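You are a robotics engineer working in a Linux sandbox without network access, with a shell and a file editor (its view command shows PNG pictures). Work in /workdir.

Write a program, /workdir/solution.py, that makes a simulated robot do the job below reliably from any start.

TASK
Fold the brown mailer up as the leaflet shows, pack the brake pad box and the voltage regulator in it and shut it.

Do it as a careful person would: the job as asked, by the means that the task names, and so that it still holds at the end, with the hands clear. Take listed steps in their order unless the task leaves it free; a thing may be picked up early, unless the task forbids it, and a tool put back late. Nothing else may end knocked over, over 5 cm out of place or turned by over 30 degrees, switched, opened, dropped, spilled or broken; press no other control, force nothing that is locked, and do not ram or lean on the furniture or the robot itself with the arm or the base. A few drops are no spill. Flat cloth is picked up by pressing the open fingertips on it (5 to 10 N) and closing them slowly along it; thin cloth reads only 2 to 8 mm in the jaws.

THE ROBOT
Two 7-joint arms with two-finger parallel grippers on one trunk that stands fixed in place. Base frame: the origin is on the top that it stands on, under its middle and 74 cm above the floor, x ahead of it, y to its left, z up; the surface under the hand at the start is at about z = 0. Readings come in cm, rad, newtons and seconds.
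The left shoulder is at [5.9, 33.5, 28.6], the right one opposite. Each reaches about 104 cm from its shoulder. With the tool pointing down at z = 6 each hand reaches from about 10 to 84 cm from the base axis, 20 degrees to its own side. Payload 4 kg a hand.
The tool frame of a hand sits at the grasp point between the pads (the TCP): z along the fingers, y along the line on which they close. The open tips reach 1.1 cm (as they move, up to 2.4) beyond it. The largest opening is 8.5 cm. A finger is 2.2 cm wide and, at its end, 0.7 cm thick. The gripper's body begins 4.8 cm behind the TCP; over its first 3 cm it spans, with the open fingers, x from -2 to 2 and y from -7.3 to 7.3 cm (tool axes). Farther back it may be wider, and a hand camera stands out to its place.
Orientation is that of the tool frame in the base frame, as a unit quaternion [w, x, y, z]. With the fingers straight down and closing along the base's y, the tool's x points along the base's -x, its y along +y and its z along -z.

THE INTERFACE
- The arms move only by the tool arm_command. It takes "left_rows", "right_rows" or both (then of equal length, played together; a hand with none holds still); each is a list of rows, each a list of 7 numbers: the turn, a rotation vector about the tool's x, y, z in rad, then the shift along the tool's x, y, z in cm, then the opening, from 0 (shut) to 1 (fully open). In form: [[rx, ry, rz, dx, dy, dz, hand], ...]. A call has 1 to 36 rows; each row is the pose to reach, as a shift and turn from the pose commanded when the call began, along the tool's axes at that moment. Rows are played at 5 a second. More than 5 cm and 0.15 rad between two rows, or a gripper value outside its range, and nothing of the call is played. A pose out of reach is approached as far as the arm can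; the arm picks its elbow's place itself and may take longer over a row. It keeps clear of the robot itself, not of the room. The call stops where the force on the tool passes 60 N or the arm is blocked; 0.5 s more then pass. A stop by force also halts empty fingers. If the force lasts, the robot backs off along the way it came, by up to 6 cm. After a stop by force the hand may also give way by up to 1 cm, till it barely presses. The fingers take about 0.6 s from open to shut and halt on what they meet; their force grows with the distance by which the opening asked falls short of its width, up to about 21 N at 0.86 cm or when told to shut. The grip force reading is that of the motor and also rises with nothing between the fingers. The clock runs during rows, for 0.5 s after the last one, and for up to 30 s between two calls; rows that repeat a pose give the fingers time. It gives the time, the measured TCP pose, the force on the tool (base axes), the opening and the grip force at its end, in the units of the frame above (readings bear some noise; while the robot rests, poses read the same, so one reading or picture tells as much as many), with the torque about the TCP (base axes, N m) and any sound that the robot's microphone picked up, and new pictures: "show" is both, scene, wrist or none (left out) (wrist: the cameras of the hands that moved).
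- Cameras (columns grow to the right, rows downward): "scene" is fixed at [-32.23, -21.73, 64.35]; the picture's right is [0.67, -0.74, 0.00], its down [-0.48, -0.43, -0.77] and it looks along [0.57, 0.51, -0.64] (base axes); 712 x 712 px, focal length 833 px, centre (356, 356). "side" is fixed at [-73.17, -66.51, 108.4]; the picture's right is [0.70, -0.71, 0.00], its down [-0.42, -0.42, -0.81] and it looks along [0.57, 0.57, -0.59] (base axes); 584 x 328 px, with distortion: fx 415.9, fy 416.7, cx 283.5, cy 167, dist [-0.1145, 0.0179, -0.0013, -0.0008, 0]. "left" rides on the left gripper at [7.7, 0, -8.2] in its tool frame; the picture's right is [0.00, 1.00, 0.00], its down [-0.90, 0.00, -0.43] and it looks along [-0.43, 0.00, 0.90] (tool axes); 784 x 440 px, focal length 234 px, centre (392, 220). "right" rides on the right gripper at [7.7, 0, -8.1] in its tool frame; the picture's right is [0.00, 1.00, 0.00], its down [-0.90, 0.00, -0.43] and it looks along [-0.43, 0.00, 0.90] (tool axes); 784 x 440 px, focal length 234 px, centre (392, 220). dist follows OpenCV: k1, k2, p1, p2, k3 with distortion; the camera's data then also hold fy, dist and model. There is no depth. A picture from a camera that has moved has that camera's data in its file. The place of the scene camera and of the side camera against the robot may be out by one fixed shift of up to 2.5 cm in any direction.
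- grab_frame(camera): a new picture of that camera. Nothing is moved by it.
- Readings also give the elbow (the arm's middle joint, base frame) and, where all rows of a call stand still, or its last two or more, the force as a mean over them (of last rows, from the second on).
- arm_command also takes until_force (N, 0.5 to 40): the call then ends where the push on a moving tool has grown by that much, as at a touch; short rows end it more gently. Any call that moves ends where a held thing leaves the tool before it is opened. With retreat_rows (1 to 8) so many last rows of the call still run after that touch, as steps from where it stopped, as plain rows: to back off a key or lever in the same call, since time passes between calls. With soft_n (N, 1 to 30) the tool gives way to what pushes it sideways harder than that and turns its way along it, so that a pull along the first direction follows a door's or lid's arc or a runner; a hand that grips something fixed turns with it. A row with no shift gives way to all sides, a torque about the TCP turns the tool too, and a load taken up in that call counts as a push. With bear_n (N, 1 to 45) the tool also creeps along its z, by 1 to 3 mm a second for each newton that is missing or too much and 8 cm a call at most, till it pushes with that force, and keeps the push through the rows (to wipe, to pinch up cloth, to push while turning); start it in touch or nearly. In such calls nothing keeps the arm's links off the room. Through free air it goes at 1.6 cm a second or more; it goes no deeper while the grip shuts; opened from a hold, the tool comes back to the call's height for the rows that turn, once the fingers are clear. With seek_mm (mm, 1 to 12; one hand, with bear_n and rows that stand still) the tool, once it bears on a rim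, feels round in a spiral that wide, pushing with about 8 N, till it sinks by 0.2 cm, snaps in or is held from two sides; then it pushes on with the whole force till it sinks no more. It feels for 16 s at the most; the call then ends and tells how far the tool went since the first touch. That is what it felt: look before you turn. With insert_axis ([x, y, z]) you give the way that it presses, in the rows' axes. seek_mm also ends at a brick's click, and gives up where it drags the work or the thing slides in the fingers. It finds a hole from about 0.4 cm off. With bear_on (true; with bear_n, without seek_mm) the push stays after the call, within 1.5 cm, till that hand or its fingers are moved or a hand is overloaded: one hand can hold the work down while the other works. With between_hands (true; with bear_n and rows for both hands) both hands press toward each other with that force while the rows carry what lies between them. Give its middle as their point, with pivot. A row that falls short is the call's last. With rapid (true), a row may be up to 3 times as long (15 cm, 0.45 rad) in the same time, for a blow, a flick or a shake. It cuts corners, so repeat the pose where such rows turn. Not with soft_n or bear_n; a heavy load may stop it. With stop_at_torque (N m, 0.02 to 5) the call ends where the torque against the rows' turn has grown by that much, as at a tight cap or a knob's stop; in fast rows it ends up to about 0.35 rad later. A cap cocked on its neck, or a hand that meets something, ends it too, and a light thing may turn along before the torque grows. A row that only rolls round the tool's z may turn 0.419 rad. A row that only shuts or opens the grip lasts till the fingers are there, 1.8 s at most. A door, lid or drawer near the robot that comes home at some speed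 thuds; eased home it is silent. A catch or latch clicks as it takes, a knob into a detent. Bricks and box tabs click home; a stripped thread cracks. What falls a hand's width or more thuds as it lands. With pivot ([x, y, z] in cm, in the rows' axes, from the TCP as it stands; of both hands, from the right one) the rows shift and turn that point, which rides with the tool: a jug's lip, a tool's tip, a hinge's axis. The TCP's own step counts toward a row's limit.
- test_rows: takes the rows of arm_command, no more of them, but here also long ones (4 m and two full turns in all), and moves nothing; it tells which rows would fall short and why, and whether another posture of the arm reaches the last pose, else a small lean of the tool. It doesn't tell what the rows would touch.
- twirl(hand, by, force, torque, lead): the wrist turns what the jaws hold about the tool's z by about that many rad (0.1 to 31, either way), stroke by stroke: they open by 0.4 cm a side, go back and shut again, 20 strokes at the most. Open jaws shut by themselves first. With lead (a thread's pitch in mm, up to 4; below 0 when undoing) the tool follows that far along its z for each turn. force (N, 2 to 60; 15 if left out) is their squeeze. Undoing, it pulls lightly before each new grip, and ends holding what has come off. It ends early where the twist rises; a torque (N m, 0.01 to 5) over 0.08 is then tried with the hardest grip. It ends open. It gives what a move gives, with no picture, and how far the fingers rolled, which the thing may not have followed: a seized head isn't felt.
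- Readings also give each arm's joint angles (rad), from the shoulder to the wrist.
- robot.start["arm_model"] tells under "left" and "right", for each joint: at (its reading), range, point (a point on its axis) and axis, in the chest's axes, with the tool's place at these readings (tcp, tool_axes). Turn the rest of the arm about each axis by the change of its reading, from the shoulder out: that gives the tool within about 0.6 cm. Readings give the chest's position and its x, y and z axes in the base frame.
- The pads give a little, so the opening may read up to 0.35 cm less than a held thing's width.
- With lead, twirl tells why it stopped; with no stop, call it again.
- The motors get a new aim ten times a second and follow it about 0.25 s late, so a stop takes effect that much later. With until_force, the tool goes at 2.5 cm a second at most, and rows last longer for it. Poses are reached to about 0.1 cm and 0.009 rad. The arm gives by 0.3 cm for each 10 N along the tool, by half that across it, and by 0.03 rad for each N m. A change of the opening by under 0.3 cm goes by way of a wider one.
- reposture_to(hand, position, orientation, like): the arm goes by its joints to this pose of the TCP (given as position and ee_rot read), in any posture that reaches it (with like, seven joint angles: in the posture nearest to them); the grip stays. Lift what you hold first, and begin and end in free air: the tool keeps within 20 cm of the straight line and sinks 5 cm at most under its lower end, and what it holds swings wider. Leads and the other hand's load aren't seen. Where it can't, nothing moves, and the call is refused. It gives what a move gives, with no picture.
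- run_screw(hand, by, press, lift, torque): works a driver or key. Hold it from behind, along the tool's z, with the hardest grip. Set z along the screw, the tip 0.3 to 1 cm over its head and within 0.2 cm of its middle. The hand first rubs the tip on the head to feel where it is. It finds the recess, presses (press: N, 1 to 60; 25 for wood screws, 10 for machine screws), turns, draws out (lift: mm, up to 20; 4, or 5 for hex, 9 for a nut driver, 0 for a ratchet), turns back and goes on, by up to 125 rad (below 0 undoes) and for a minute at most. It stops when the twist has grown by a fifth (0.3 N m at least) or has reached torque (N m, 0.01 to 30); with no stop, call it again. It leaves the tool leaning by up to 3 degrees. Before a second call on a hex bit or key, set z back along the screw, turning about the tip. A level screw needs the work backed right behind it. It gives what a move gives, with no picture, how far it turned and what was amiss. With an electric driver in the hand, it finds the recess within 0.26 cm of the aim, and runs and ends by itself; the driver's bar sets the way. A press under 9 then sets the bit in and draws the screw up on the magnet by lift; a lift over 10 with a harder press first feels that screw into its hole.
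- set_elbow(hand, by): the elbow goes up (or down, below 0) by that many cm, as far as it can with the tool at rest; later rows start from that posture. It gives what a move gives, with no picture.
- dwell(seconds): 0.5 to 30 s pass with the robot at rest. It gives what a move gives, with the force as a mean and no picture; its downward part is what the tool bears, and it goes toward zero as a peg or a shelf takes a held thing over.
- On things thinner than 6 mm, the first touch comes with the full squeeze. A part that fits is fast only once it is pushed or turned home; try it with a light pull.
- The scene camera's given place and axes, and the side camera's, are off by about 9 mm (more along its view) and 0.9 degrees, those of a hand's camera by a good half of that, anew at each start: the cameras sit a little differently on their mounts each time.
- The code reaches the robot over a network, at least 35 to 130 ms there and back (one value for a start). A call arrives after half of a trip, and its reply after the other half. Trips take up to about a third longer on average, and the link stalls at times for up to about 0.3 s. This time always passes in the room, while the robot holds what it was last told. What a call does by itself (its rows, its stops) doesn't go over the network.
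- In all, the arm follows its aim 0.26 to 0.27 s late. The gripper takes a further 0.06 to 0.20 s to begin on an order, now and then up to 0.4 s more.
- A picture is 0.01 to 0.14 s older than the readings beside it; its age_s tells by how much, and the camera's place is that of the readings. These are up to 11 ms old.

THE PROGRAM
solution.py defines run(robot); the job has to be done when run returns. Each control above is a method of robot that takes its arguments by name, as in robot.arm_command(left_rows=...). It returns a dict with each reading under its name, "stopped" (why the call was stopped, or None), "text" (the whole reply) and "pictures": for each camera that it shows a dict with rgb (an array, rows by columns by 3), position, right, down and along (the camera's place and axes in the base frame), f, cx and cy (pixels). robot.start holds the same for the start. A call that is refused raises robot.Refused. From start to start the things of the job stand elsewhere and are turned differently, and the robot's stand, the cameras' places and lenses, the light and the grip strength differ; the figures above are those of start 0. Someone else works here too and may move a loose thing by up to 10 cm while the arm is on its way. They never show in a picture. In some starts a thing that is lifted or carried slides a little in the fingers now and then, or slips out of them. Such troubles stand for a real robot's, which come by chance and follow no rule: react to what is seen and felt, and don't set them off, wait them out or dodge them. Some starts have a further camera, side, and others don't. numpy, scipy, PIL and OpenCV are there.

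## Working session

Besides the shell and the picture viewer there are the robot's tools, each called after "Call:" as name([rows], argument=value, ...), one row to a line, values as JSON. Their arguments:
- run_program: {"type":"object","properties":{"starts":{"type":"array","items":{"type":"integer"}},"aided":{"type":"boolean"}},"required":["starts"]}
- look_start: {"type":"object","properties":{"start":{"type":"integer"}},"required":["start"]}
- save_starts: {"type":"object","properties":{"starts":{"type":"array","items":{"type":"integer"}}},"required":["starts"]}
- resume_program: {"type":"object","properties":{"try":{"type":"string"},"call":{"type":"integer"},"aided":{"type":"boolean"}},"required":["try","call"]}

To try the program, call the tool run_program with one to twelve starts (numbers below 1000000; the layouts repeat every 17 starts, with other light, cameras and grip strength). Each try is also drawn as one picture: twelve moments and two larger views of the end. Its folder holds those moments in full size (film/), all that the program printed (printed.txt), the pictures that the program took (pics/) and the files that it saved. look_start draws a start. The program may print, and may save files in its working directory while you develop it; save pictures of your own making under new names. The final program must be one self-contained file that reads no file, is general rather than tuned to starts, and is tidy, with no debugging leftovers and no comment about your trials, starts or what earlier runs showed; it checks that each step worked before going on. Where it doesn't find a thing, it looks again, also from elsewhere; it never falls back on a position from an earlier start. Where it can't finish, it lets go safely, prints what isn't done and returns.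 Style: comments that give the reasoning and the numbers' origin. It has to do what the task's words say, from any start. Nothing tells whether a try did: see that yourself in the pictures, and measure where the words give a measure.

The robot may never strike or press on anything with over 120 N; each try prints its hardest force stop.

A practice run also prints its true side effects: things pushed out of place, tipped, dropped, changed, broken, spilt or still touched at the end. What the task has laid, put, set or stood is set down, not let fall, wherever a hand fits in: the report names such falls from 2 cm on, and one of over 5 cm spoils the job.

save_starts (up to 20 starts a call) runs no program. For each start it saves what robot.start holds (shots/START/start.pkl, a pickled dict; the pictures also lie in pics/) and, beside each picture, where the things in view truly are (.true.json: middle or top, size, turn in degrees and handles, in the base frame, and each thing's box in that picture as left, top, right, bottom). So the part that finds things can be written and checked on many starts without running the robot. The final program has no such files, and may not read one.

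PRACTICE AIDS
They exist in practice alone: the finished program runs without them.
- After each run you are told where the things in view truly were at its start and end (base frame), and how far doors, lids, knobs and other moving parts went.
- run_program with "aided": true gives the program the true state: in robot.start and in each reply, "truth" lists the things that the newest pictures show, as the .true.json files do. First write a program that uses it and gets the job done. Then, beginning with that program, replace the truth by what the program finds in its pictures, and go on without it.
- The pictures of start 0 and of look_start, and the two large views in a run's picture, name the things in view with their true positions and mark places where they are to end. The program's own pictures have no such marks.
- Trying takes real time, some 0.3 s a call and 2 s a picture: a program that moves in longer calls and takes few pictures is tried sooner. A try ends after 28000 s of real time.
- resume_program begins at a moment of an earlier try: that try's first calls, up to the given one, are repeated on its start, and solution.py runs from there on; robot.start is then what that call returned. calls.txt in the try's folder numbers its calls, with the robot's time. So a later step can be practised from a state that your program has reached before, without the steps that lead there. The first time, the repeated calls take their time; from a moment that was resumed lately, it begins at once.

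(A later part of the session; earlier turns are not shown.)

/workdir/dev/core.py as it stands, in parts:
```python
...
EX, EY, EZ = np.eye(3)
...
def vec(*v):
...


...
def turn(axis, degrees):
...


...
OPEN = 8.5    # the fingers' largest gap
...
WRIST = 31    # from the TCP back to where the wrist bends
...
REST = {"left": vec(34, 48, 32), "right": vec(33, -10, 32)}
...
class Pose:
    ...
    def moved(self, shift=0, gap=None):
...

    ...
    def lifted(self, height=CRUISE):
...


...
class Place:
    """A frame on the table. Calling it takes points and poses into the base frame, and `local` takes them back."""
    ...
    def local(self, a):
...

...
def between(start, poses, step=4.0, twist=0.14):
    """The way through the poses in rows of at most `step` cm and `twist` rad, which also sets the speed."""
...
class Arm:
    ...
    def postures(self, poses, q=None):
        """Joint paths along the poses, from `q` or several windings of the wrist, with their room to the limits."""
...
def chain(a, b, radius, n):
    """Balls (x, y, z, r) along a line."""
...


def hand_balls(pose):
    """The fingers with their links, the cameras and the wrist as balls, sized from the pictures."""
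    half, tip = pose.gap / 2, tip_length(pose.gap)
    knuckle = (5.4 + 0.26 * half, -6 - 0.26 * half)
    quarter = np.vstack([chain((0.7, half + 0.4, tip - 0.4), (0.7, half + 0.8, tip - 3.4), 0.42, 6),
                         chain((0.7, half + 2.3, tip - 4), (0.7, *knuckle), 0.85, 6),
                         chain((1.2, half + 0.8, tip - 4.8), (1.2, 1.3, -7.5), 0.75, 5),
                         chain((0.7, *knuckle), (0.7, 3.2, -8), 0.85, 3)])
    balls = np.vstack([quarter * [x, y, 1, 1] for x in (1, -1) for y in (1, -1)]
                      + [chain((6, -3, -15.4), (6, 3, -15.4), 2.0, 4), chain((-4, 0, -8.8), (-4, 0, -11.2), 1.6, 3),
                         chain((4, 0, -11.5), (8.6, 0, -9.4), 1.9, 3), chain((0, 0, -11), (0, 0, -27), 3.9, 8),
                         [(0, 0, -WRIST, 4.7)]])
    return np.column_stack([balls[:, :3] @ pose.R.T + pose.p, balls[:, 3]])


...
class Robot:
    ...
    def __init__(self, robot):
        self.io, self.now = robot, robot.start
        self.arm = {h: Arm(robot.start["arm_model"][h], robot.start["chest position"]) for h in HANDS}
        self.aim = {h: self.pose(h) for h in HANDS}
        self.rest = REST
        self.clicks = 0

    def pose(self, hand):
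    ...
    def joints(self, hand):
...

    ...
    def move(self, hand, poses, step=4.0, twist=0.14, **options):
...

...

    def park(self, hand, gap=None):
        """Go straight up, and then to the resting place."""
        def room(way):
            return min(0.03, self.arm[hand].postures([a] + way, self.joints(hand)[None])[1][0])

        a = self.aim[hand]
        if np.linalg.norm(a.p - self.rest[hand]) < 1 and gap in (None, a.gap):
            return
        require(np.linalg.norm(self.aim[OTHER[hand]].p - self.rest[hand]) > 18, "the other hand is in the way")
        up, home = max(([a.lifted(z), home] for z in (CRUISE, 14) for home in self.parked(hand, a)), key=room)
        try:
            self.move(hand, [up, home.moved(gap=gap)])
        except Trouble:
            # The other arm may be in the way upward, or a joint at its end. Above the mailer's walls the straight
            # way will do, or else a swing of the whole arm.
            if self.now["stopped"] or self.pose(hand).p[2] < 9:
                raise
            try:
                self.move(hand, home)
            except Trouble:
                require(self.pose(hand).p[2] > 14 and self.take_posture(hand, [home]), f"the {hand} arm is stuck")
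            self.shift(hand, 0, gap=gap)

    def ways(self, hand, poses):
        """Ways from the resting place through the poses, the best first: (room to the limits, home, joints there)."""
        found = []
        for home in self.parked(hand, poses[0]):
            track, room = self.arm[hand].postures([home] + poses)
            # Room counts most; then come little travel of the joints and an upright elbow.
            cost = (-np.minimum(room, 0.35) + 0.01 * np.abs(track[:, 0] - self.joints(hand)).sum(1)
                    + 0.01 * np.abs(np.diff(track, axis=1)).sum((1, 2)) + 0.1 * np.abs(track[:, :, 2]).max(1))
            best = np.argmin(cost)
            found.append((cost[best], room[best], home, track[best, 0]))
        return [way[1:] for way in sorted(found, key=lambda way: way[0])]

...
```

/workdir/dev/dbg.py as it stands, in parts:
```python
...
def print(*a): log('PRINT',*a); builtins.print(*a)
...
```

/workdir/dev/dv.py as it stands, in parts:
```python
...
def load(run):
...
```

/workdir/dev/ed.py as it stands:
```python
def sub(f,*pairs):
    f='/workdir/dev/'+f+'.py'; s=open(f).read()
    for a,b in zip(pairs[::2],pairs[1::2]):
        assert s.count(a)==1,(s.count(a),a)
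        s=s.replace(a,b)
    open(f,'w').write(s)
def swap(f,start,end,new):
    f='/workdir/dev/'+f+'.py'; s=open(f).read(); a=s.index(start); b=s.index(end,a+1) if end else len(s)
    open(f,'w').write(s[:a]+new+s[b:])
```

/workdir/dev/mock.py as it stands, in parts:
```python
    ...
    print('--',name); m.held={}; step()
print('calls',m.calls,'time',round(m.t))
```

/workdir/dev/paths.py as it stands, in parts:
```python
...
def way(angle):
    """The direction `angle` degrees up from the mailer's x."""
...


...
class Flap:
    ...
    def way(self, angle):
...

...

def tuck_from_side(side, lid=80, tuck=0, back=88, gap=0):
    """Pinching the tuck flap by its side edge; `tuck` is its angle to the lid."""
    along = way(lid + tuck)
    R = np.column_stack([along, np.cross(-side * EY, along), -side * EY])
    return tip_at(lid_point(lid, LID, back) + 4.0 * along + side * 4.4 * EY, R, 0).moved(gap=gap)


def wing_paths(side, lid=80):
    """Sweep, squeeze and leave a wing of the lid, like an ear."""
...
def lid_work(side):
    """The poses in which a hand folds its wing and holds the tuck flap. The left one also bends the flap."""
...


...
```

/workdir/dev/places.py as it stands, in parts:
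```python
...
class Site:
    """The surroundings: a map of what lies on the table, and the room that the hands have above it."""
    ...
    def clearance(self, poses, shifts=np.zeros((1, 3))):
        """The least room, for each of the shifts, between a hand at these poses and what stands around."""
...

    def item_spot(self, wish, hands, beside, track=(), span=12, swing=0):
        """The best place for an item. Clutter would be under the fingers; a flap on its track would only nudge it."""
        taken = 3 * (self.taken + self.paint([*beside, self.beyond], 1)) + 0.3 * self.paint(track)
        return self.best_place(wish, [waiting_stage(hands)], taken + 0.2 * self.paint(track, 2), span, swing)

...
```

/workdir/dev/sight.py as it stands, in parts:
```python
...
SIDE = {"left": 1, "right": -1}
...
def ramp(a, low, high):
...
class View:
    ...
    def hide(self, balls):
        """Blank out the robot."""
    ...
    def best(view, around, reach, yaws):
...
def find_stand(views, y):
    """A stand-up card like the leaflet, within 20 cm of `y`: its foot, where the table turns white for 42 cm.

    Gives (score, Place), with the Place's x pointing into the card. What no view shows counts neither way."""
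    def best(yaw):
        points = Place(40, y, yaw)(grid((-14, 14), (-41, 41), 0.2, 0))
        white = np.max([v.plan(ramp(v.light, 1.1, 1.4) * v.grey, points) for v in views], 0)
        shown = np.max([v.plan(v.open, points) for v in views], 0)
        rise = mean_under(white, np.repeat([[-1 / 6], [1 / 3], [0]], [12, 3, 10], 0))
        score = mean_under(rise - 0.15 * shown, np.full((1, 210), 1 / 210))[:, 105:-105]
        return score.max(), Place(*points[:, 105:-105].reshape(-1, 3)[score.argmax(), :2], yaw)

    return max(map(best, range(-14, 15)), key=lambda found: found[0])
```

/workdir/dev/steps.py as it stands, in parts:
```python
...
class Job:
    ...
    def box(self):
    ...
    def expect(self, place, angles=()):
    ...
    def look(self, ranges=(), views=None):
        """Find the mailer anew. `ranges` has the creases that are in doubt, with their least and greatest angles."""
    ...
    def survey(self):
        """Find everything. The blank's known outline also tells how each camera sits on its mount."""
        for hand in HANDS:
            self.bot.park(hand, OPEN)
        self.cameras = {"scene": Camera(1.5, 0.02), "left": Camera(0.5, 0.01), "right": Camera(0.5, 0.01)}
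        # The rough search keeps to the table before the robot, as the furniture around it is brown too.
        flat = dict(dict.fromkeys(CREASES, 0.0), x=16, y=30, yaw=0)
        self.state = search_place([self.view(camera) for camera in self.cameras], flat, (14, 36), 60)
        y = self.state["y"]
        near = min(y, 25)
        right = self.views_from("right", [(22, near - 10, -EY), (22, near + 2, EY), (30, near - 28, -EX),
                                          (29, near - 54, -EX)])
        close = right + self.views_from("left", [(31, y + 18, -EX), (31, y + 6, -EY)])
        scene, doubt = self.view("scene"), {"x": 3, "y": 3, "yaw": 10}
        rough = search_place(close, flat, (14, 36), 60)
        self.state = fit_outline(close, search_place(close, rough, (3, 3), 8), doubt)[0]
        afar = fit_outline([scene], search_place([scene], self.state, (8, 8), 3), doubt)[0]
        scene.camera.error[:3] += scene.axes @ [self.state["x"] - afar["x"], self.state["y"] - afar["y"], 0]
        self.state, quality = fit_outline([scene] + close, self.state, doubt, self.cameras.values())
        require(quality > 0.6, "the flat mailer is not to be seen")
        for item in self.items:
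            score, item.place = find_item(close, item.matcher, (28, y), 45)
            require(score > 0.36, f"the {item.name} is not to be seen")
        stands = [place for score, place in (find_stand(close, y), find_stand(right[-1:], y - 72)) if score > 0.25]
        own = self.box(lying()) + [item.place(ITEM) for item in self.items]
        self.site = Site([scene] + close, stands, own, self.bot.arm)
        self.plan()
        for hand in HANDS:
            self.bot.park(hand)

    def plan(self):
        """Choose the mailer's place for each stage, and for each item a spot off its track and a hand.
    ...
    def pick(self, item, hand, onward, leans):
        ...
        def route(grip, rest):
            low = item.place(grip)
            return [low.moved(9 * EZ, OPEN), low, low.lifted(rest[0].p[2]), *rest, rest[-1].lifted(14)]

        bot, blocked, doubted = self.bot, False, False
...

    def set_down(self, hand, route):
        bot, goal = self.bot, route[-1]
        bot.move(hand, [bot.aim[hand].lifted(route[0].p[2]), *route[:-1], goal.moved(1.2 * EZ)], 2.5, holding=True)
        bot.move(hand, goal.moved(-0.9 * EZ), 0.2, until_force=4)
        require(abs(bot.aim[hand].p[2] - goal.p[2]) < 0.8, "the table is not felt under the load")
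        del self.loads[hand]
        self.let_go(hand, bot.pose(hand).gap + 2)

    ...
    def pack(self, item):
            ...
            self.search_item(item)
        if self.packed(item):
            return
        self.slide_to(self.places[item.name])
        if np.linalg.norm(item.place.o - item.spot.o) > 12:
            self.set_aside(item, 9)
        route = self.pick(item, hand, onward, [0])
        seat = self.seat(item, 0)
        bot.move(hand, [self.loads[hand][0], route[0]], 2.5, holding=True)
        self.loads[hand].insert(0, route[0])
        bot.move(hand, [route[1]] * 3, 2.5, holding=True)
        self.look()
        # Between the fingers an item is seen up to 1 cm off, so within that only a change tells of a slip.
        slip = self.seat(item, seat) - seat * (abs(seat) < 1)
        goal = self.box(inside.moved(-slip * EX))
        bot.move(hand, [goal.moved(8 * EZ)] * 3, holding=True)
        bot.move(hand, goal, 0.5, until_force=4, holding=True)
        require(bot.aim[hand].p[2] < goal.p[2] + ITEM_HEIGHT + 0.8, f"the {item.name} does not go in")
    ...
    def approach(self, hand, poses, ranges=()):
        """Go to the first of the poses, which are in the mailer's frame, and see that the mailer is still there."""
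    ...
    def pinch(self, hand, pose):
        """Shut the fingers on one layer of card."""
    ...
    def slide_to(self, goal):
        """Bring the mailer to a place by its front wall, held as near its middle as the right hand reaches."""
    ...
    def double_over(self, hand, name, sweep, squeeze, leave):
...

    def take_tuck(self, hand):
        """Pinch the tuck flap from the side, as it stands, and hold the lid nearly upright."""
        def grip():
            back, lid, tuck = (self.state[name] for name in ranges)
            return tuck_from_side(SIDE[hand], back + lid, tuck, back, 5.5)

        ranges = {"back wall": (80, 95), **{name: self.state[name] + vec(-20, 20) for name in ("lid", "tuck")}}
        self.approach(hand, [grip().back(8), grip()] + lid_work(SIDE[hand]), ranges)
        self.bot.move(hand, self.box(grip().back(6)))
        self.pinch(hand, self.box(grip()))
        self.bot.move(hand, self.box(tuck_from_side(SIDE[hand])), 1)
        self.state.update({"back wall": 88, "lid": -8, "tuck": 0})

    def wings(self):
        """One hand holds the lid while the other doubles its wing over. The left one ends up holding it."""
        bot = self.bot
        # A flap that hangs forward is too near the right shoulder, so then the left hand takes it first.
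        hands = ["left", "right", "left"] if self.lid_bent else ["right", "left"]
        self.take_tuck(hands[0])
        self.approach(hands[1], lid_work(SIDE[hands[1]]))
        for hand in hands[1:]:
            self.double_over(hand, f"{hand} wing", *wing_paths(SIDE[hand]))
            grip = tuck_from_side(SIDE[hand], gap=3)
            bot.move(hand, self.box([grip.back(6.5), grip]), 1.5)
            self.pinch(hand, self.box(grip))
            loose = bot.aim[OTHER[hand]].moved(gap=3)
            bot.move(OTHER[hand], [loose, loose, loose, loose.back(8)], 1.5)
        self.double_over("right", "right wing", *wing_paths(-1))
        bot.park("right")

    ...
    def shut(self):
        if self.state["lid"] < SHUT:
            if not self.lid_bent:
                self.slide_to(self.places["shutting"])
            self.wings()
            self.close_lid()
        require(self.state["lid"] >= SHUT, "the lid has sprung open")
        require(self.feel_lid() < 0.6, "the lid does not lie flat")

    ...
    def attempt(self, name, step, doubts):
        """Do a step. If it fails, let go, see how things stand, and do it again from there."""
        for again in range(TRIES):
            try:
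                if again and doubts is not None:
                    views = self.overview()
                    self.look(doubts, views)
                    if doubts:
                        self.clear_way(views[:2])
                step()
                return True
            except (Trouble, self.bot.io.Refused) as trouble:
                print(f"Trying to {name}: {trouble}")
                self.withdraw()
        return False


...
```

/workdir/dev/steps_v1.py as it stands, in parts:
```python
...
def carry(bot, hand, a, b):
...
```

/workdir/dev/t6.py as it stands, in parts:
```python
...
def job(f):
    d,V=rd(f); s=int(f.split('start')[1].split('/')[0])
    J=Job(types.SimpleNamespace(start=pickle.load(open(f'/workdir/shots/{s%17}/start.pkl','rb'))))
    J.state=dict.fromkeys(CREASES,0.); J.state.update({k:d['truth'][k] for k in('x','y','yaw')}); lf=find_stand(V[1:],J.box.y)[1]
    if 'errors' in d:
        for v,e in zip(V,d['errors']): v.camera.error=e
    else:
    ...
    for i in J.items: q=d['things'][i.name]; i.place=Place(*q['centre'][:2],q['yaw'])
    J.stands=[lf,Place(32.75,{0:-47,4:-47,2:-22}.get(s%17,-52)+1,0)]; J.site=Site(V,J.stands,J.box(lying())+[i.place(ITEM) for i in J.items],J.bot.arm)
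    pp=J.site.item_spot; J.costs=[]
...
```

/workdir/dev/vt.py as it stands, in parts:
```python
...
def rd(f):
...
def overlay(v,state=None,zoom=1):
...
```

View /tmp/v.png

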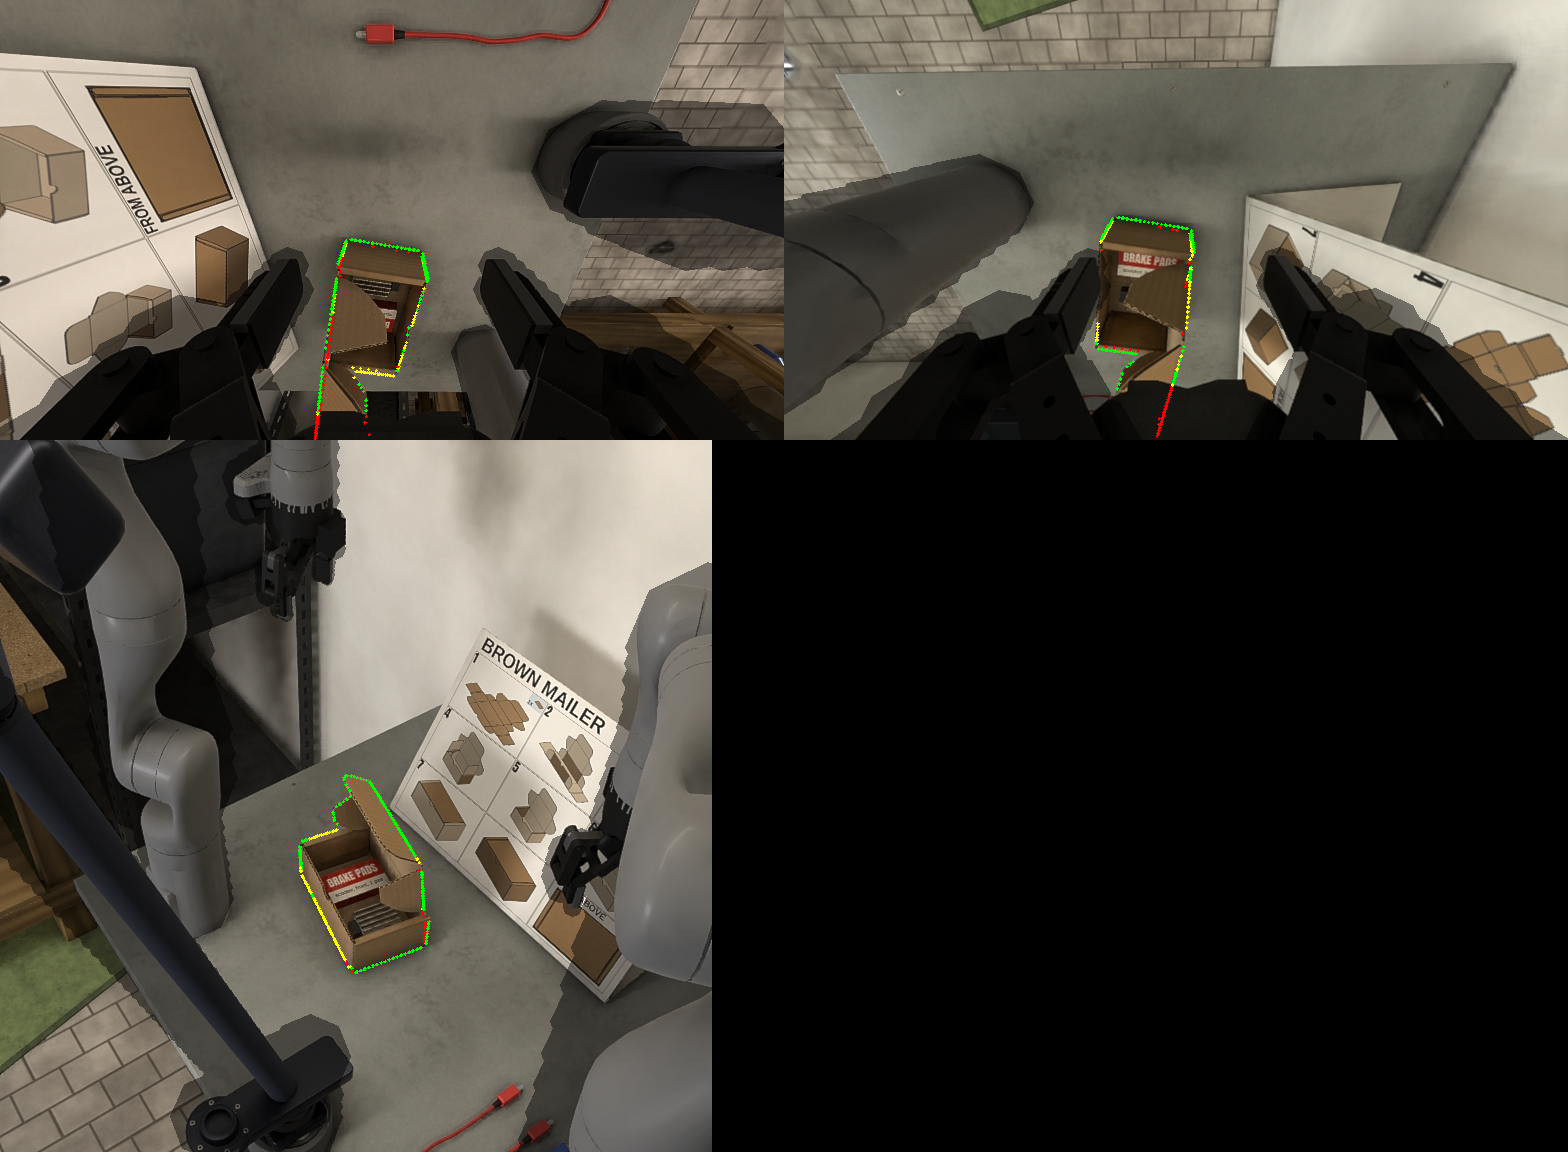

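```bash
cd /workdir/dev; cat > t19.py <<'E'
exec(open('/workdir/dev/vt.py').read())
import types
def palm(v):
    if v.f>400: return
    R=v.axes.T@np.array([[0,1,0],[-.902,0,-.431],[-.431,0,.902]]); p=v.eye-R@vec(7.7,0,-8.15)
    b=chain((0,-2,-6.8),(0,2,-6.8),2.3,3); v.hide(np.c_[b[:,:3]@R.T+p,b[:,3]])
for r in sys.argv[1:]:
  for f in sorted(glob.glob('/workdir/runs/'+r+'*.pkl')):
    d=pickle.load(open(f,'rb'))
    if not d['ranges'] or not ('tuck' in d['ranges'] or 'lid' in d['ranges']): continue
    d,V=rd(f); t=d['truth']; out=[]
    for mode in (0,1,2):
        if mode==1: list(map(palm,V))
        J=object.__new__(Job); J.state=dict(d['state'])
        try:
            J.look(d['ranges'],V)
            if mode==2: J.state.update({k:d['state'][k] for k in d['ranges']}); J.look(d['ranges'],V)
        except Trouble: pass
        out.append(' '.join('%+.0f'%(J.state[k]-t[k]) for k in d['ranges'])+' %.1f'%np.hypot(J.state['x']-t['x'],J.state['y']-t['y']))
    print(f[14:],[round(t[k]) for k in d['ranges']],' | '.join(out),flush=True)
E
python3 t19.py 062_start80/look 062_start59/look > /tmp/o1 & python3 t19.py 061_start63/look 062_start76/look > /tmp/o2; wait; cat /tmp/o1 /tmp/o2
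```

```text
062_start80/look0112.pkl [0, 0, 41] +0 -0 -2 0.3 | +0 -0 -2 0.3 | +0 -0 -3 0.3
062_start80/look0126.pkl [0, 0, 41] +1 -2 -1 0.3 | +1 -2 -1 0.3 | +1 -2 -1 0.3
062_start80/look0163.pkl [94, -21] -11 +4 0.2 | -11 +4 0.2 | -11 +4 0.2
062_start80/look0454.pkl [85, -21, 4] +0 -1 -1 0.1 | +1 -1 -1 0.1 | +1 -1 -1 0.1
062_start80/look0490.pkl [5, 44] +79 +43 0.1 | -0 -33 0.1 | -1 +0 0.1
062_start80/look0513.pkl [7, 53] -1 -27 0.1 | -1 +0 0.1 | -1 -0 0.1
062_start59/look0129.pkl [86, -20] -1 -0 0.2 | -1 -0 0.2 | -1 -0 0.2
062_start59/look0368.pkl [85, -21, 4] +1 -2 +5 0.3 | +1 -2 +5 0.3 | +1 -2 +5 0.3
062_start59/look0424.pkl [52] +0 0.2 | +0 0.2 | +0 0.2
062_start59/look0435.pkl [52, 42] -0 +0 0.2 | -0 -1 0.2 | -0 -1 0.2
062_start59/look0441.pkl [90, 52, 42] +1 -1 -4 0.2 | +1 -1 -4 0.2 | +1 -1 -4 0.2
062_start59/look0458.pkl [52, 42] -0 +0 0.2 | -0 -1 0.2 | -0 -1 0.2
062_start59/look0464.pkl [90, 52, 42] +1 -0 -4 0.2 | +1 -0 -4 0.2 | +1 -0 -4 0.2
061_start63/look0115.pkl [88, -23] -2 +3 0.1 | -2 +3 0.1 | -2 +3 0.1
061_start63/look0397.pkl [86, -22, 4] +1 +0 -5 0.1 | +1 +0 -5 0.1 | +1 +0 -5 0.1
061_start63/look0434.pkl [5, 44] +3 -29 0.0 | +3 -29 0.0 | +2 +2 0.0
061_start63/look0478.pkl [0, 60] -1 -19 0.1 | +0 +3 0.1 | +0 +3 0.1
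061_start63/look0485.pkl [86, 0, 60] -0 +2 +2 0.1 | -0 +2 +2 0.1 | -0 +2 +2 0.1
061_start63/look0541.pkl [91] -10 0.0 | -10 0.0 | -10 0.0
062_start76/look0118.pkl [86, -19] +0 -1 0.1 | +0 -1 0.1 | +0 -1 0.1
062_start76/look0379.pkl [85, -20, 4] +1 -1 +4 0.0 | +1 -1 +4 0.0 | +1 -1 +4 0.0
062_start76/look0434.pkl [50] -2 0.0 | -1 0.0 | -1 0.0
062_start76/look0445.pkl [50, 42] -2 +2 0.0 | -1 +1 0.0 | -1 +1 0.0
062_start76/look0451.pkl [91, 50, 42] +1 +0 +1 0.2 | +1 +0 +1 0.2 | +1 +0 +1 0.2
062_start76/look0468.pkl [50, 42] -2 +1 0.0 | -1 +1 0.0 | -1 +1 0.0
062_start76/look0474.pkl [91, 50, 42] +0 +1 +1 0.2 | +0 +1 +1 0.2 | +0 +1 +1 0.2
```

```bash
cd /workdir/dev; mkdir -p bak62 && cp core.py sight.py paths.py places.py steps.py bak62/; cat > /tmp/e.py <<'E'
from ed import *
sub('core',
'''    """The fingers with their links, the cameras and the wrist as balls, sized from the pictures."""''',
'''    """The fingers with their links, the cameras, the palm and the wrist as balls, sized from the pictures."""''',
'''                         [(0, 0, -WRIST, 4.7)]])''','''                         chain((0, -2, -6.8), (0, 2, -6.8), 2.3, 3), [(0, 0, -WRIST, 4.7)]])''')
sub('paths',
'''def tuck_from_side(side, lid=80, tuck=0, back=88, gap=0):''','''def tuck_from_side(side, lid=80, tuck=0, back=88, gap=0, flip=0):''',
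'''    R = np.column_stack([along, np.cross(-side * EY, along), -side * EY])
''','''    R = np.column_stack([along, np.cross(-side * EY, along), -side * EY]) @ turn(EZ, flip)
''')
sub('places',
'''    def item_spot(self''','''    def carry_way(self, start, end):
        """From one pose to another with an item, swerving toward the robot where a stand is in the way."""
        def room(poses):
            # The item reaches 3 cm beyond the fingers.
            return self.clearance(poses, 3 * EX[None])[0]

        line, enough = between(start, [end]), min(2, room([start, end])) - 0.5
        ways = [[start, end]] + [[start, line[len(line) // 2].moved(-by * EX), end] for by in (4, 8, 12)]
        return max(ways, key=lambda poses: min(enough, room(between(start, poses, 2))))

    def item_spot(self''')
sub('steps',
'''            return [low.moved(9 * EZ, OPEN), low, low.lifted(rest[0].p[2]), *rest, rest[-1].lifted(14)]
''','''            carry = self.site.carry_way(low.lifted(rest[0].p[2]), rest[0])
            return [low.moved(9 * EZ, OPEN), low, *carry, *rest[1:], rest[-1].lifted(14)]
''',
'''    def set_down(self, hand, route):
        bot, goal = self.bot, route[-1]
        bot.move(hand, [bot.aim[hand].lifted(route[0].p[2]), *route[:-1], goal.moved(1.2 * EZ)], 2.5, holding=True)
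''','''    def carry(self, hand, route):
        """Lift the held item to the height of the route's first pose, and take it along the route."""
        there = self.site.carry_way(self.bot.aim[hand].lifted(route[0].p[2]), route[0])
        self.bot.move(hand, there + route[1:], 2.5, holding=True)

    def set_down(self, hand, route):
        bot, goal = self.bot, route[-1]
        self.carry(hand, [*route[:-1], goal.moved(1.2 * EZ)])
''',
'''        bot.move(hand, [self.loads[hand][0], route[0]], 2.5, holding=True)
''','''        self.carry(hand, route[:1])
''',
'''                    self.look(doubts, views)
''','''                    # The angles come out better the second time, when the mailer's place is known.
                    for _ in range(2):
                        self.look(doubts, views)
''')
swap('steps','    def take_tuck(','            grip = tuck_from_side(SIDE[hand], gap=3)','''    def take_tuck(self, hand, later, flip=0):
        """Pinch the tuck flap from the side, as it stands, and hold the lid nearly upright."""
        def grip():
            back, lid, tuck = (self.state[name] for name in ranges)
            return tuck_from_side(SIDE[hand], back + lid, tuck, back, 5.5, flip)

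        ranges = {"back wall": (80, 95), **{name: self.state[name] + vec(-20, 20) for name in ("lid", "tuck")}}
        upright = tuck_from_side(SIDE[hand], flip=flip)
        self.approach(hand, [grip().back(8), grip(), upright, *later], ranges)
        self.bot.move(hand, self.box(grip().back(6)))
        self.pinch(hand, self.box(grip()))
        path = []
        for angles in np.linspace([self.state[name] for name in ranges], (88, -8, 0), 8):
            self.state.update(zip(ranges, angles))
            path.append(self.box(grip()).moved(gap=0))
        self.bot.move(hand, path, 1)

    def reopen(self):
        """A bent tuck flap hangs too near the right shoulder. So the left hand raises it, with its camera turned
        away from its own arm's foot, and sets the mailer straight by it."""
        self.take_tuck("left", [], 180)
        goal = Place(self.box.x, self.places["shutting"].y, self.places["shutting"].yaw)
        self.bot.move("left", goal(self.box.local(self.bot.aim["left"])), 0.5, 0.03)
        self.expect(goal)

    def wings(self, hands):
        """In turn each hand doubles its wing over and takes the lid from the other. The right wing comes last."""
        bot = self.bot
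        for hand in hands:
            self.approach(hand, lid_work(SIDE[hand]))
            self.double_over(hand, f"{hand} wing", *wing_paths(SIDE[hand]))
''')
sub('steps','''            if not self.lid_bent:
                self.slide_to(self.places["shutting"])
            self.wings()
''','''            if self.lid_bent:
                self.reopen()
                self.wings(["right", "left"])
            else:
                self.slide_to(self.places["shutting"])
                self.take_tuck("right", lid_work(-1))
                self.wings(["left"])
''')
sub('mock',"print('calls'","""for a in ((51,42),(5,44)):
    print('-- again',a); J.state.update(lid=a[0],tuck=a[1]); J.shut()
print('calls'""")
sub('t19',"J.state.update({k:d['state'][k] for k in d['ranges']}); ","")
E
PYTHONPATH=. python3 /tmp/e.py; (python3 mock.py 062_start80 | grep -v 'catch_edge\|lift_edge\|table\|front_wall' | cut -c1-200 > /tmp/m51 &  python3 mock.py 062_start87 | grep -v 'catch_edge\|lift_edge\|table\|front_wall' | cut -c1-200 > /tmp/m53; wait); sed -n '1,/back wall/p;/pack the brake/,$p' /tmp/m51; sed -n '1,/back wall/p;/pack the brake/,$p'  /tmp/m53; python3 t19.py 062_start80/look049 061_start63/look0434
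```

```text
(12 17 -23) {'lifting': '(11 18 0)', 'doubling': '(28 18 0)', 'front': '(28 18 0)', 'right ears': '(28 18 0)', 'left ears': '(28 18 0)', 'left wall': '(28 18 0)', 'right wall': '(28 18 0)', 'shutting'
-- set the brake pad box aside
-- set the voltage regulator aside
-- fold up the back wall
-- pack the brake pad box
-- pack the voltage regulator
-- shut the lid
447 park:350<wings:688<shut:734 | right IK 0.10 [ 0.1  1.   0.   2.5  1.5 -1.6  0.2][30. -1. 22.]
448 close_lid:693<shut:735 | left robot 0.72 camera/base[22. 26. 15.]
455 close_lid:701<shut:735 | left robot 1.18 camera/base[21. 26. 13.]
456 close_lid:702<shut:735 | left robot 1.48 camera/base[21. 27. 13.]
458 close_lid:704<shut:735 | hands 1.24 link/link
459 close_lid:706<shut:735 | hands 1.28 link/link; right robot 1.65 forearm/mast[22. 19.  9.]
465 park:350<close_lid:711<shut:735 | left IK 0.10 [-0.8  0.5  0.   1.4  2.7 -1.9  1.1][34. 48. 32.]
466 park:350<close_lid:711<shut:735 | right IK -0.07 [ 1.3  0.1  0.7  1.7  3.1 -1.3  0.4][ 33. -10.  32.]
467 park:350<travel:388<views_from:61 | right IK -0.66 [ 1.2  0.1  0.5  1.7  3.1 -1.3  0.4][ 33. -10.  32.]
472 park:350<travel:388<views_from:61 | left IK 0.11 [-0.9  0.5  0.   1.4  2.7 -1.9  1.1][34. 48. 32.]
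-- again (51, 42)
490 pinch:372<take_tuck:661<reopen:671 | left robot 1.85 block/base[18. 26. 13.]
491 take_tuck:666<reopen:671<shut:729 | left robot 1.85 block/base[18. 26. 13.]
493 take_posture:379<travel:389<approach:333 | right stand 0.22 forearm[ 33. -10.  32.]
494 travel:391<approach:333<wings:680 | right stand -1.38 forearm[33. -8. 30.]
515 park:350<wings:688<shut:730 | right IK 0.10 [ 0.1  1.   0.   2.5  1.5 -1.6  0.2][30. -1. 22.]
516 close_lid:693<shut:735 | left robot 0.72 camera/base[22. 26. 15.]
523 close_lid:701<shut:735 | left robot 1.18 camera/base[21. 26. 13.]
524 close_lid:702<shut:735 | left robot 1.48 camera/base[21. 27. 13.]
526 close_lid:704<shut:735 | hands 1.24 link/link
527 close_lid:706<shut:735 | hands 1.28 link/link; right robot 1.65 forearm/mast[22. 19.  9.]
533 park:350<close_lid:711<shut:735 | left IK 0.10 [-0.8  0.5  0.   1.4  2.7 -1.9  1.1][34. 48. 32.]
534 park:350<close_lid:711<shut:735 | right IK -0.07 [ 1.3  0.1  0.7  1.7  3.1 -1.3  0.4][ 33. -10.  32.]
535 park:350<travel:388<views_from:61 | right IK -0.66 [ 1.2  0.1  0.5  1.7  3.1 -1.3  0.4][ 33. -10.  32.]
540 park:350<travel:388<views_from:61 | left IK 0.11 [-0.9  0.5  0.   1.4  2.7 -1.9  1.1][34. 48. 32.]
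-- again (5, 44)
561 take_posture:379<travel:389<approach:333 | right stand 0.22 forearm[ 33. -10.  32.]
562 travel:391<approach:333<wings:680 | right stand -1.38 forearm[33. -8. 30.]
583 park:350<wings:688<shut:730 | right IK 0.10 [ 0.1  1.   0.   2.5  1.5 -1.6  0.2][30. -1. 22.]
584 close_lid:693<shut:735 | left robot 0.72 camera/base[22. 26. 15.]
591 close_lid:701<shut:735 | left robot 1.18 camera/base[21. 26. 13.]
592 close_lid:702<shut:735 | left robot 1.48 camera/base[21. 27. 13.]
594 close_lid:704<shut:735 | hands 1.24 link/link
595 close_lid:706<shut:735 | hands 1.28 link/link; right robot 1.65 forearm/mast[22. 19.  9.]
601 park:350<close_lid:711<shut:735 | left IK 0.10 [-0.8  0.5  0.   1.4  2.7 -1.9  1.1][34. 48. 32.]
602 park:350<close_lid:711<shut:735 | right IK -0.07 [ 1.3  0.1  0.7  1.7  3.1 -1.3  0.4][ 33. -10.  32.]
603 park:350<travel:388<views_from:61 | right IK -0.66 [ 1.2  0.1  0.5  1.7  3.1 -1.3  0.4][ 33. -10.  32.]
608 park:350<travel:388<views_from:61 | left IK 0.11 [-0.9  0.5  0.   1.4  2.7 -1.9  1.1][34. 48. 32.]
calls 620 time 1797
(16 54 5) {'lifting': '(20 36 55)', 'doubling': '(31 36 5)', 'front': '(34 28 10)', 'right ears': '(31 34 -5)', 'left ears': '(31 34 -5)', 'left wall': '(31 34 -5)', 'right wall': '(31 34 -5)', 'shutt
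-- set the brake pad box aside
-- set the voltage regulator aside
-- fold up the back wall
-- pack the brake pad box
-- pack the voltage regulator
-- shut the lid
470 travel:391<approach:333<wings:680 | left IK 0.03 [-0.9  1.  -0.2  1.3  2.6 -2.  -0.7][40. 47. 25.]
478 double_over:592<wings:687<shut:734 | right stand 0.06 link[34.  8. 12.]
492 close_lid:704<shut:735 | hands 1.24 link/link
493 close_lid:706<shut:735 | hands 1.28 link/link
499 park:350<close_lid:711<shut:735 | left IK 0.04 [-0.6  0.3  0.4  1.5  3.  -1.4  1.1][34. 66. 32.]
506 park:350<travel:388<views_from:61 | left IK 0.05 [-0.5  0.3  0.4  1.5  3.  -1.4  1.1][34. 66. 32.]
-- again (51, 42)
527 take_posture:379<travel:389<approach:333 | right stand 0.20 forearm[33.  8. 32.]
528 travel:391<approach:333<wings:680 | right stand 0.06 link[34.  8. 12.]
529 approach:338<wings:680<shut:730 | right stand 0.06 link[34.  8. 12.]
530 double_over:592<wings:681<shut:730 | right stand 0.06 link[34.  8. 12.]
538 travel:391<approach:333<wings:680 | left IK 0.03 [-0.9  1.  -0.2  1.3  2.6 -2.  -0.7][40. 47. 25.]
546 double_over:592<wings:687<shut:730 | right stand 0.06 link[34.  8. 12.]
560 close_lid:704<shut:735 | hands 1.24 link/link
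561 close_lid:706<shut:735 | hands 1.28 link/link
567 park:350<close_lid:711<shut:735 | left IK 0.04 [-0.6  0.3  0.4  1.5  3.  -1.4  1.1][34. 66. 32.]
574 park:350<travel:388<views_from:61 | left IK 0.05 [-0.5  0.3  0.4  1.5  3.  -1.4  1.1][34. 66. 32.]
-- again (5, 44)
595 take_posture:379<travel:389<approach:333 | right stand 0.20 forearm[33.  8. 32.]
596 travel:391<approach:333<wings:680 | right stand 0.06 link[34.  8. 12.]
597 approach:338<wings:680<shut:730 | right stand 0.06 link[34.  8. 12.]
598 double_over:592<wings:681<shut:730 | right stand 0.06 link[34.  8. 12.]
606 travel:391<approach:333<wings:680 | left IK 0.03 [-0.9  1.  -0.2  1.3  2.6 -2.  -0.7][40. 47. 25.]
614 double_over:592<wings:687<shut:730 | right stand 0.06 link[34.  8. 12.]
628 close_lid:704<shut:735 | hands 1.24 link/link
629 close_lid:706<shut:735 | hands 1.28 link/link
635 park:350<close_lid:711<shut:735 | left IK 0.04 [-0.6  0.3  0.4  1.5  3.  -1.4  1.1][34. 66. 32.]
642 park:350<travel:388<views_from:61 | left IK 0.05 [-0.5  0.3  0.4  1.5  3.  -1.4  1.1][34. 66. 32.]
calls 654 time 1888
062_start80/look0490.pkl [5, 44] +79 +43 0.1 | -0 -33 0.1 | -1 +0 0.1
061_start63/look0434.pkl [5, 44] +3 -29 0.0 | +3 -29 0.0 | +2 +2 0.0
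```

```bash
cd /workdir/dev; grep -H SURVEY ../runs/06[012]*/log.txt | sed 's/.*runs.//; s/.log.*stands/ /; s/places.*//' | awk 'NF<7'; cat > /tmp/a.py <<'E'
exec(open('/workdir/dev/vt.py').read())
ims=[]
for r in sys.argv[1:]:
    d,V=rd(r+'/survey'); v=V[4]; s,P=find_stand([v],d['truth']['y']-72); s2,_=find_stand(V[1:],d['truth']['y'])
    pts=np.array([[x,y,0] for x in (30,31,32,33.4,33.7,34) for y in (-36,-42,-50,-60,-70)],float)
    print(r,round(s,2),round(s2,2),vars(P)['o'].round(1),P.yaw); print(v.plan(v.light,pts).reshape(6,5).round(2)); ims.append(overlay(v))
cv2.imwrite('/tmp/v.png',np.hstack(ims)[...,::-1])
E
python3 /tmp/a.py 061_start50 061_start52
```

```text
060_start33  (39.2 21.8 4) 
060_start48  (40.7 17.1 5) 
061_start49  (39.1 13.8 -1) 
061_start50  (39.3 20.8 3) 
062_start66  (39.1 13.6 -1) 
062_start67  (39.3 21.8 4) 
062_start69  (42.5 19.0 1) 
062_start76  (42.3 19.4 9) 
062_start79  (42.1 20.6 6) 
061_start50 0.04 0.78 [ 32.8 -63.2   0. ] 0
[[0.73 0.75 0.   0.   0.  ]
 [0.7  0.73 0.   0.   0.  ]
 [0.62 0.64 0.   0.   0.  ]
 [1.12 1.11 0.   0.   0.  ]
 [1.13 1.11 0.   0.   0.  ]
 [1.19 1.12 0.   0.   0.  ]]
061_start52 0.15 0.54 [ 32.9 -53.1   0. ] 1
[[0.83 0.64 0.   0.   0.  ]
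 [0.81 0.65 0.   0.   0.  ]
 [0.7  0.61 0.   0.   0.  ]
 [1.53 1.24 0.   0.   0.  ]
 [1.39 1.24 0.   0.   0.  ]
 [0.99 1.25 0.   0.   0.  ]]
```

View /tmp/v.png

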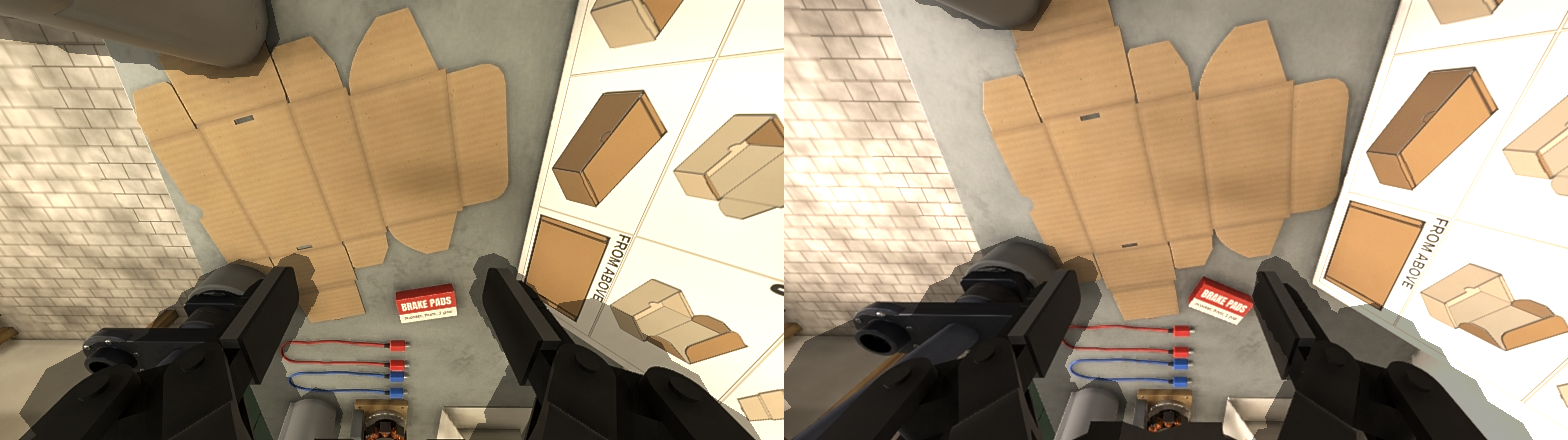

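```bash
cd /workdir/dev; sed -i 's/v=V\[4\]/v=V[6]/' /tmp/a.py; python3 /tmp/a.py 061_start50 062_start76
```

```text
061_start50 0.14 0.78 [ 32.8 -55.    0. ] 0
[[0.81 0.78 0.61 0.69 0.69]
 [0.76 0.75 0.55 0.65 0.65]
 [0.69 0.64 0.45 0.48 0.46]
 [1.19 1.54 1.06 0.71 1.05]
 [1.2  1.54 1.08 0.63 1.04]
 [1.21 1.54 1.1  0.47 1.02]]
062_start76 0.06 0.77 [ 34.1 -44.7   0. ] 4
[[0.91 0.83 0.71 0.67 0.73]
 [0.87 0.85 0.63 0.67 0.7 ]
 [0.85 0.79 0.58 0.63 0.66]
 [1.22 1.3  1.1  0.92 0.97]
 [1.27 1.31 1.12 1.   1.06]
 [1.28 1.3  1.13 1.02 1.03]]
```

View /tmp/v.png

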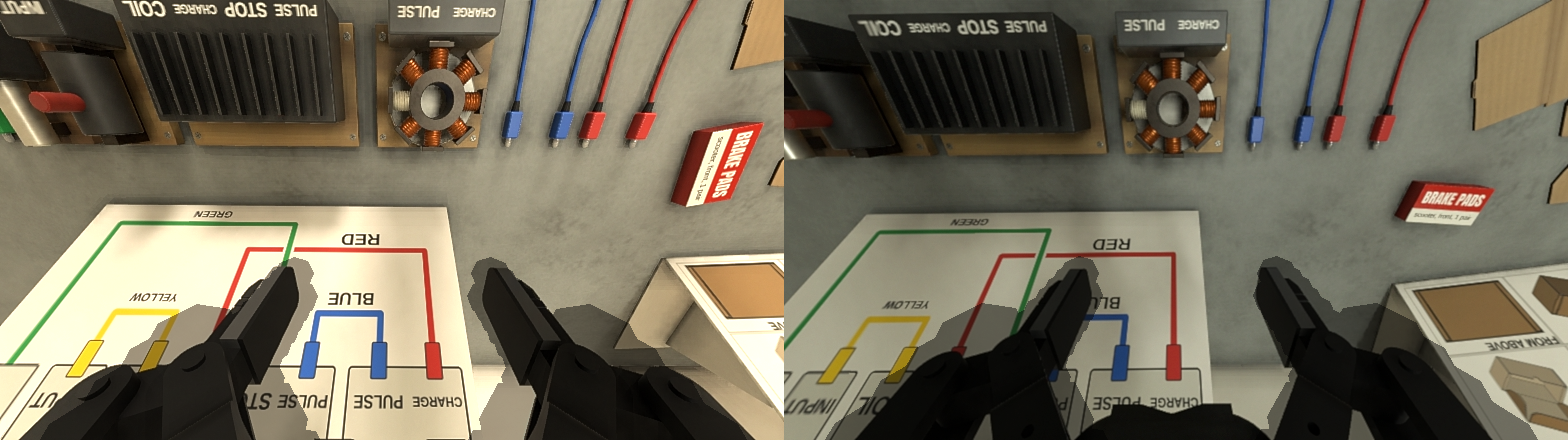

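```bash
cd /workdir/dev; cat > /tmp/e.py <<'E'
from ed import *
sub('sight',
'''    def best(yaw):
        points = Place(40''','''    def best(yaw, shade):
        points = Place(40''',
'''ramp(v.light, 1.1, 1.4) * v.grey''','''ramp(v.light / shade, 1.1, 1.4) * v.grey''',
'''    return max(map(best, range(-14, 15)), key=lambda found: found[0])''',
'''    return max((best(yaw, shade) for yaw in range(-14, 15) for shade in (1, 0.75)), key=lambda found: found[0])''')
sub('core',
'''        self.rest = REST
''','''        self.rest = REST
        self.site = None  # the surroundings, once they have been seen
''',
'''    def park(self, hand, gap=None):
        """Go straight up, and then to the resting place."""
        def room(way):
            return min(0.03, self.arm[hand].postures([a] + way, self.joints(hand)[None])[1][0])
''','''    def tightness(self, start, end):
        """By how much the hand passes the surroundings closer than 1.5 cm; each cm counts as 0.1 rad of a joint."""
        return max(0, 1.5 - self.site.clearance(between(start, [start, end]))[0]) / 10 if self.site else 0

    def park(self, hand, gap=None):
        """Go straight up, and then to the resting place."""
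        def room(way):
            return min(0.03, self.arm[hand].postures([a] + way, self.joints(hand)[None])[1][0]) - self.tightness(*way)
''',
'''            found.append((cost[best], room''','''            found.append((cost[best] + self.tightness(home, poses[0]), room''')
sub('steps','''        self.site = Site(''','''        self.site = self.bot.site = Site(''')
sub('t6','J.site=Site','J.site=J.bot.site=Site')
E
PYTHONPATH=. python3 /tmp/e.py; cat > t20.py <<'E'
exec(open('/workdir/dev/vt.py').read())
for r in sys.argv[1:]:
  for f in sorted(glob.glob(f'/workdir/runs/{r}/survey*.pkl')):
    d,V=rd(f); V=V[3:9]; o=f[14:25]
    for k,(s,P) in (('wiring chart',find_stand(V[3:4],d['truth']['y']-72)),('mailer leaflet',find_stand(V,d['truth']['y']))):
        t=d['things'].get(k); o+=f' | {s:.2f} '+(f"{(P.local(t['centre'])[:2]-[9.65,0]).round(1)} {P.yaw-t['yaw']-90:.0f}" if t else str(P.o.round()))
    print(o,flush=True)
E
python3 t20.py '062*' '060_start3*' > /tmp/o1 & python3 t20.py '061*' '060_start4*' > /tmp/o2; wait; cat /tmp/o1 /tmp/o2
```

```text
062_start59 | 0.68 [-0.8  1.5] 0 | 0.75 [16.  23.4] -6
062_start64 | 0.65 [-0.   2.1] 0 | 0.70 [-0.2 -2.5] -1
062_start66 | 0.66 [-0.6  1.4] 0 | 0.67 [-0.3  2. ] 1
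062_start67 | 0.68 [-0.4  2.8] 0 | 0.71 [-0.2  1.3] 0
062_start68 | 0.62 [0.4 1.2] 0 | 0.74 [ 0.4 -0. ] 0
062_start69 | 0.62 [-0.2  1.4] 0 | 0.79 [-0.3 -1.3] 0
062_start70 | 0.83 [  7.4 -21.3] -11 | 0.69 [14.3  6.3] 15
062_start76 | 0.65 [-0.6  2.1] 1 | 0.78 [16.2 23. ] -4
062_start78 | 0.60 [-0.4  6.1] 0 | 0.74 [14.  19.4] 6
062_start79 | 0.59 [-0.6  1.6] 0 | 0.73 [-0.7 -0.3] 0
062_start80 | 0.60 [0.2 1.9] 0 | 0.76 [ 0.1 -0.2] 0
062_start87 | 0.56 [  7.3 -23.2] -9 | 0.61 [14.3  6.3] 15
060_start33 | 0.66 [-0.2  0.6] 0 | 0.68 [-0.2 -0.3] 0
060_start38 | 0.68 [0.8 0.9] 0 | 0.73 [ 0.4 -1.7] 0
061_start19 | 0.75 [  7.5 -22.6] -13 | 0.66 [14.3  6.3] 15
061_start2/ | 0.84 [  7.6 -22.3] -14 | 0.70 [-0.1  0.6] -1
061_start36 | 0.65 [  7.5 -23. ] -12 | 0.68 [14.3  6.3] 15
061_start49 | 0.69 [-0.2  2.4] 0 | 0.75 [ 0.3 -0. ] 0
061_start50 | 0.65 [0.2 2.2] 0 | 0.75 [-0.4 -0.3] 0
061_start51 | 0.72 [0.8 0.4] 0 | 0.77 [ 0.6 -1. ] 0
061_start52 | 0.66 [-0.6  1.4] -1 | 0.71 [17.4 23.9] 14
061_start53 | 0.66 [  7.6 -22.9] -14 | 0.64 [0.5 0.2] -2
061_start54 | 0.75 [-0.6  1.1] 0 | 0.51 [0.3 1.1] 2
061_start55 | 0.59 [  5.  -11.2] -12 | 0.61 [15.  15.6] 9
061_start59 | 0.67 [-0.8  1.9] 1 | 0.75 [16.  23.4] -6
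061_start63 | 0.74 [-0.8  0.9] 0 | 0.73 [-0.2  0.1] 1
060_start42 | 0.78 [-0.4  1.7] 0 | 0.71 [16.  23.4] -6
060_start43 | 0.54 [  5.9 -14.3] -9 | 0.75 [ 0.4 -1. ] 0
060_start44 | 0.56 [  6.1 -15.7] -10 | 0.75 [14.  19.4] 6
060_start45 | 0.55 [0.6 1.2] 0 | 0.68 [16.1 22.9] 0
060_start46 | 0.75 [-0.1  1.3] -1 | 0.54 [ 14.  -16.9] -4
060_start47 | 0.70 [-0.2  1.7] 0 | 0.69 [ 0.  -1.3] -1
060_start48 | 0.53 [-0.2  1.1] 0 | 0.71 [-0.3 -0.4] 0
```

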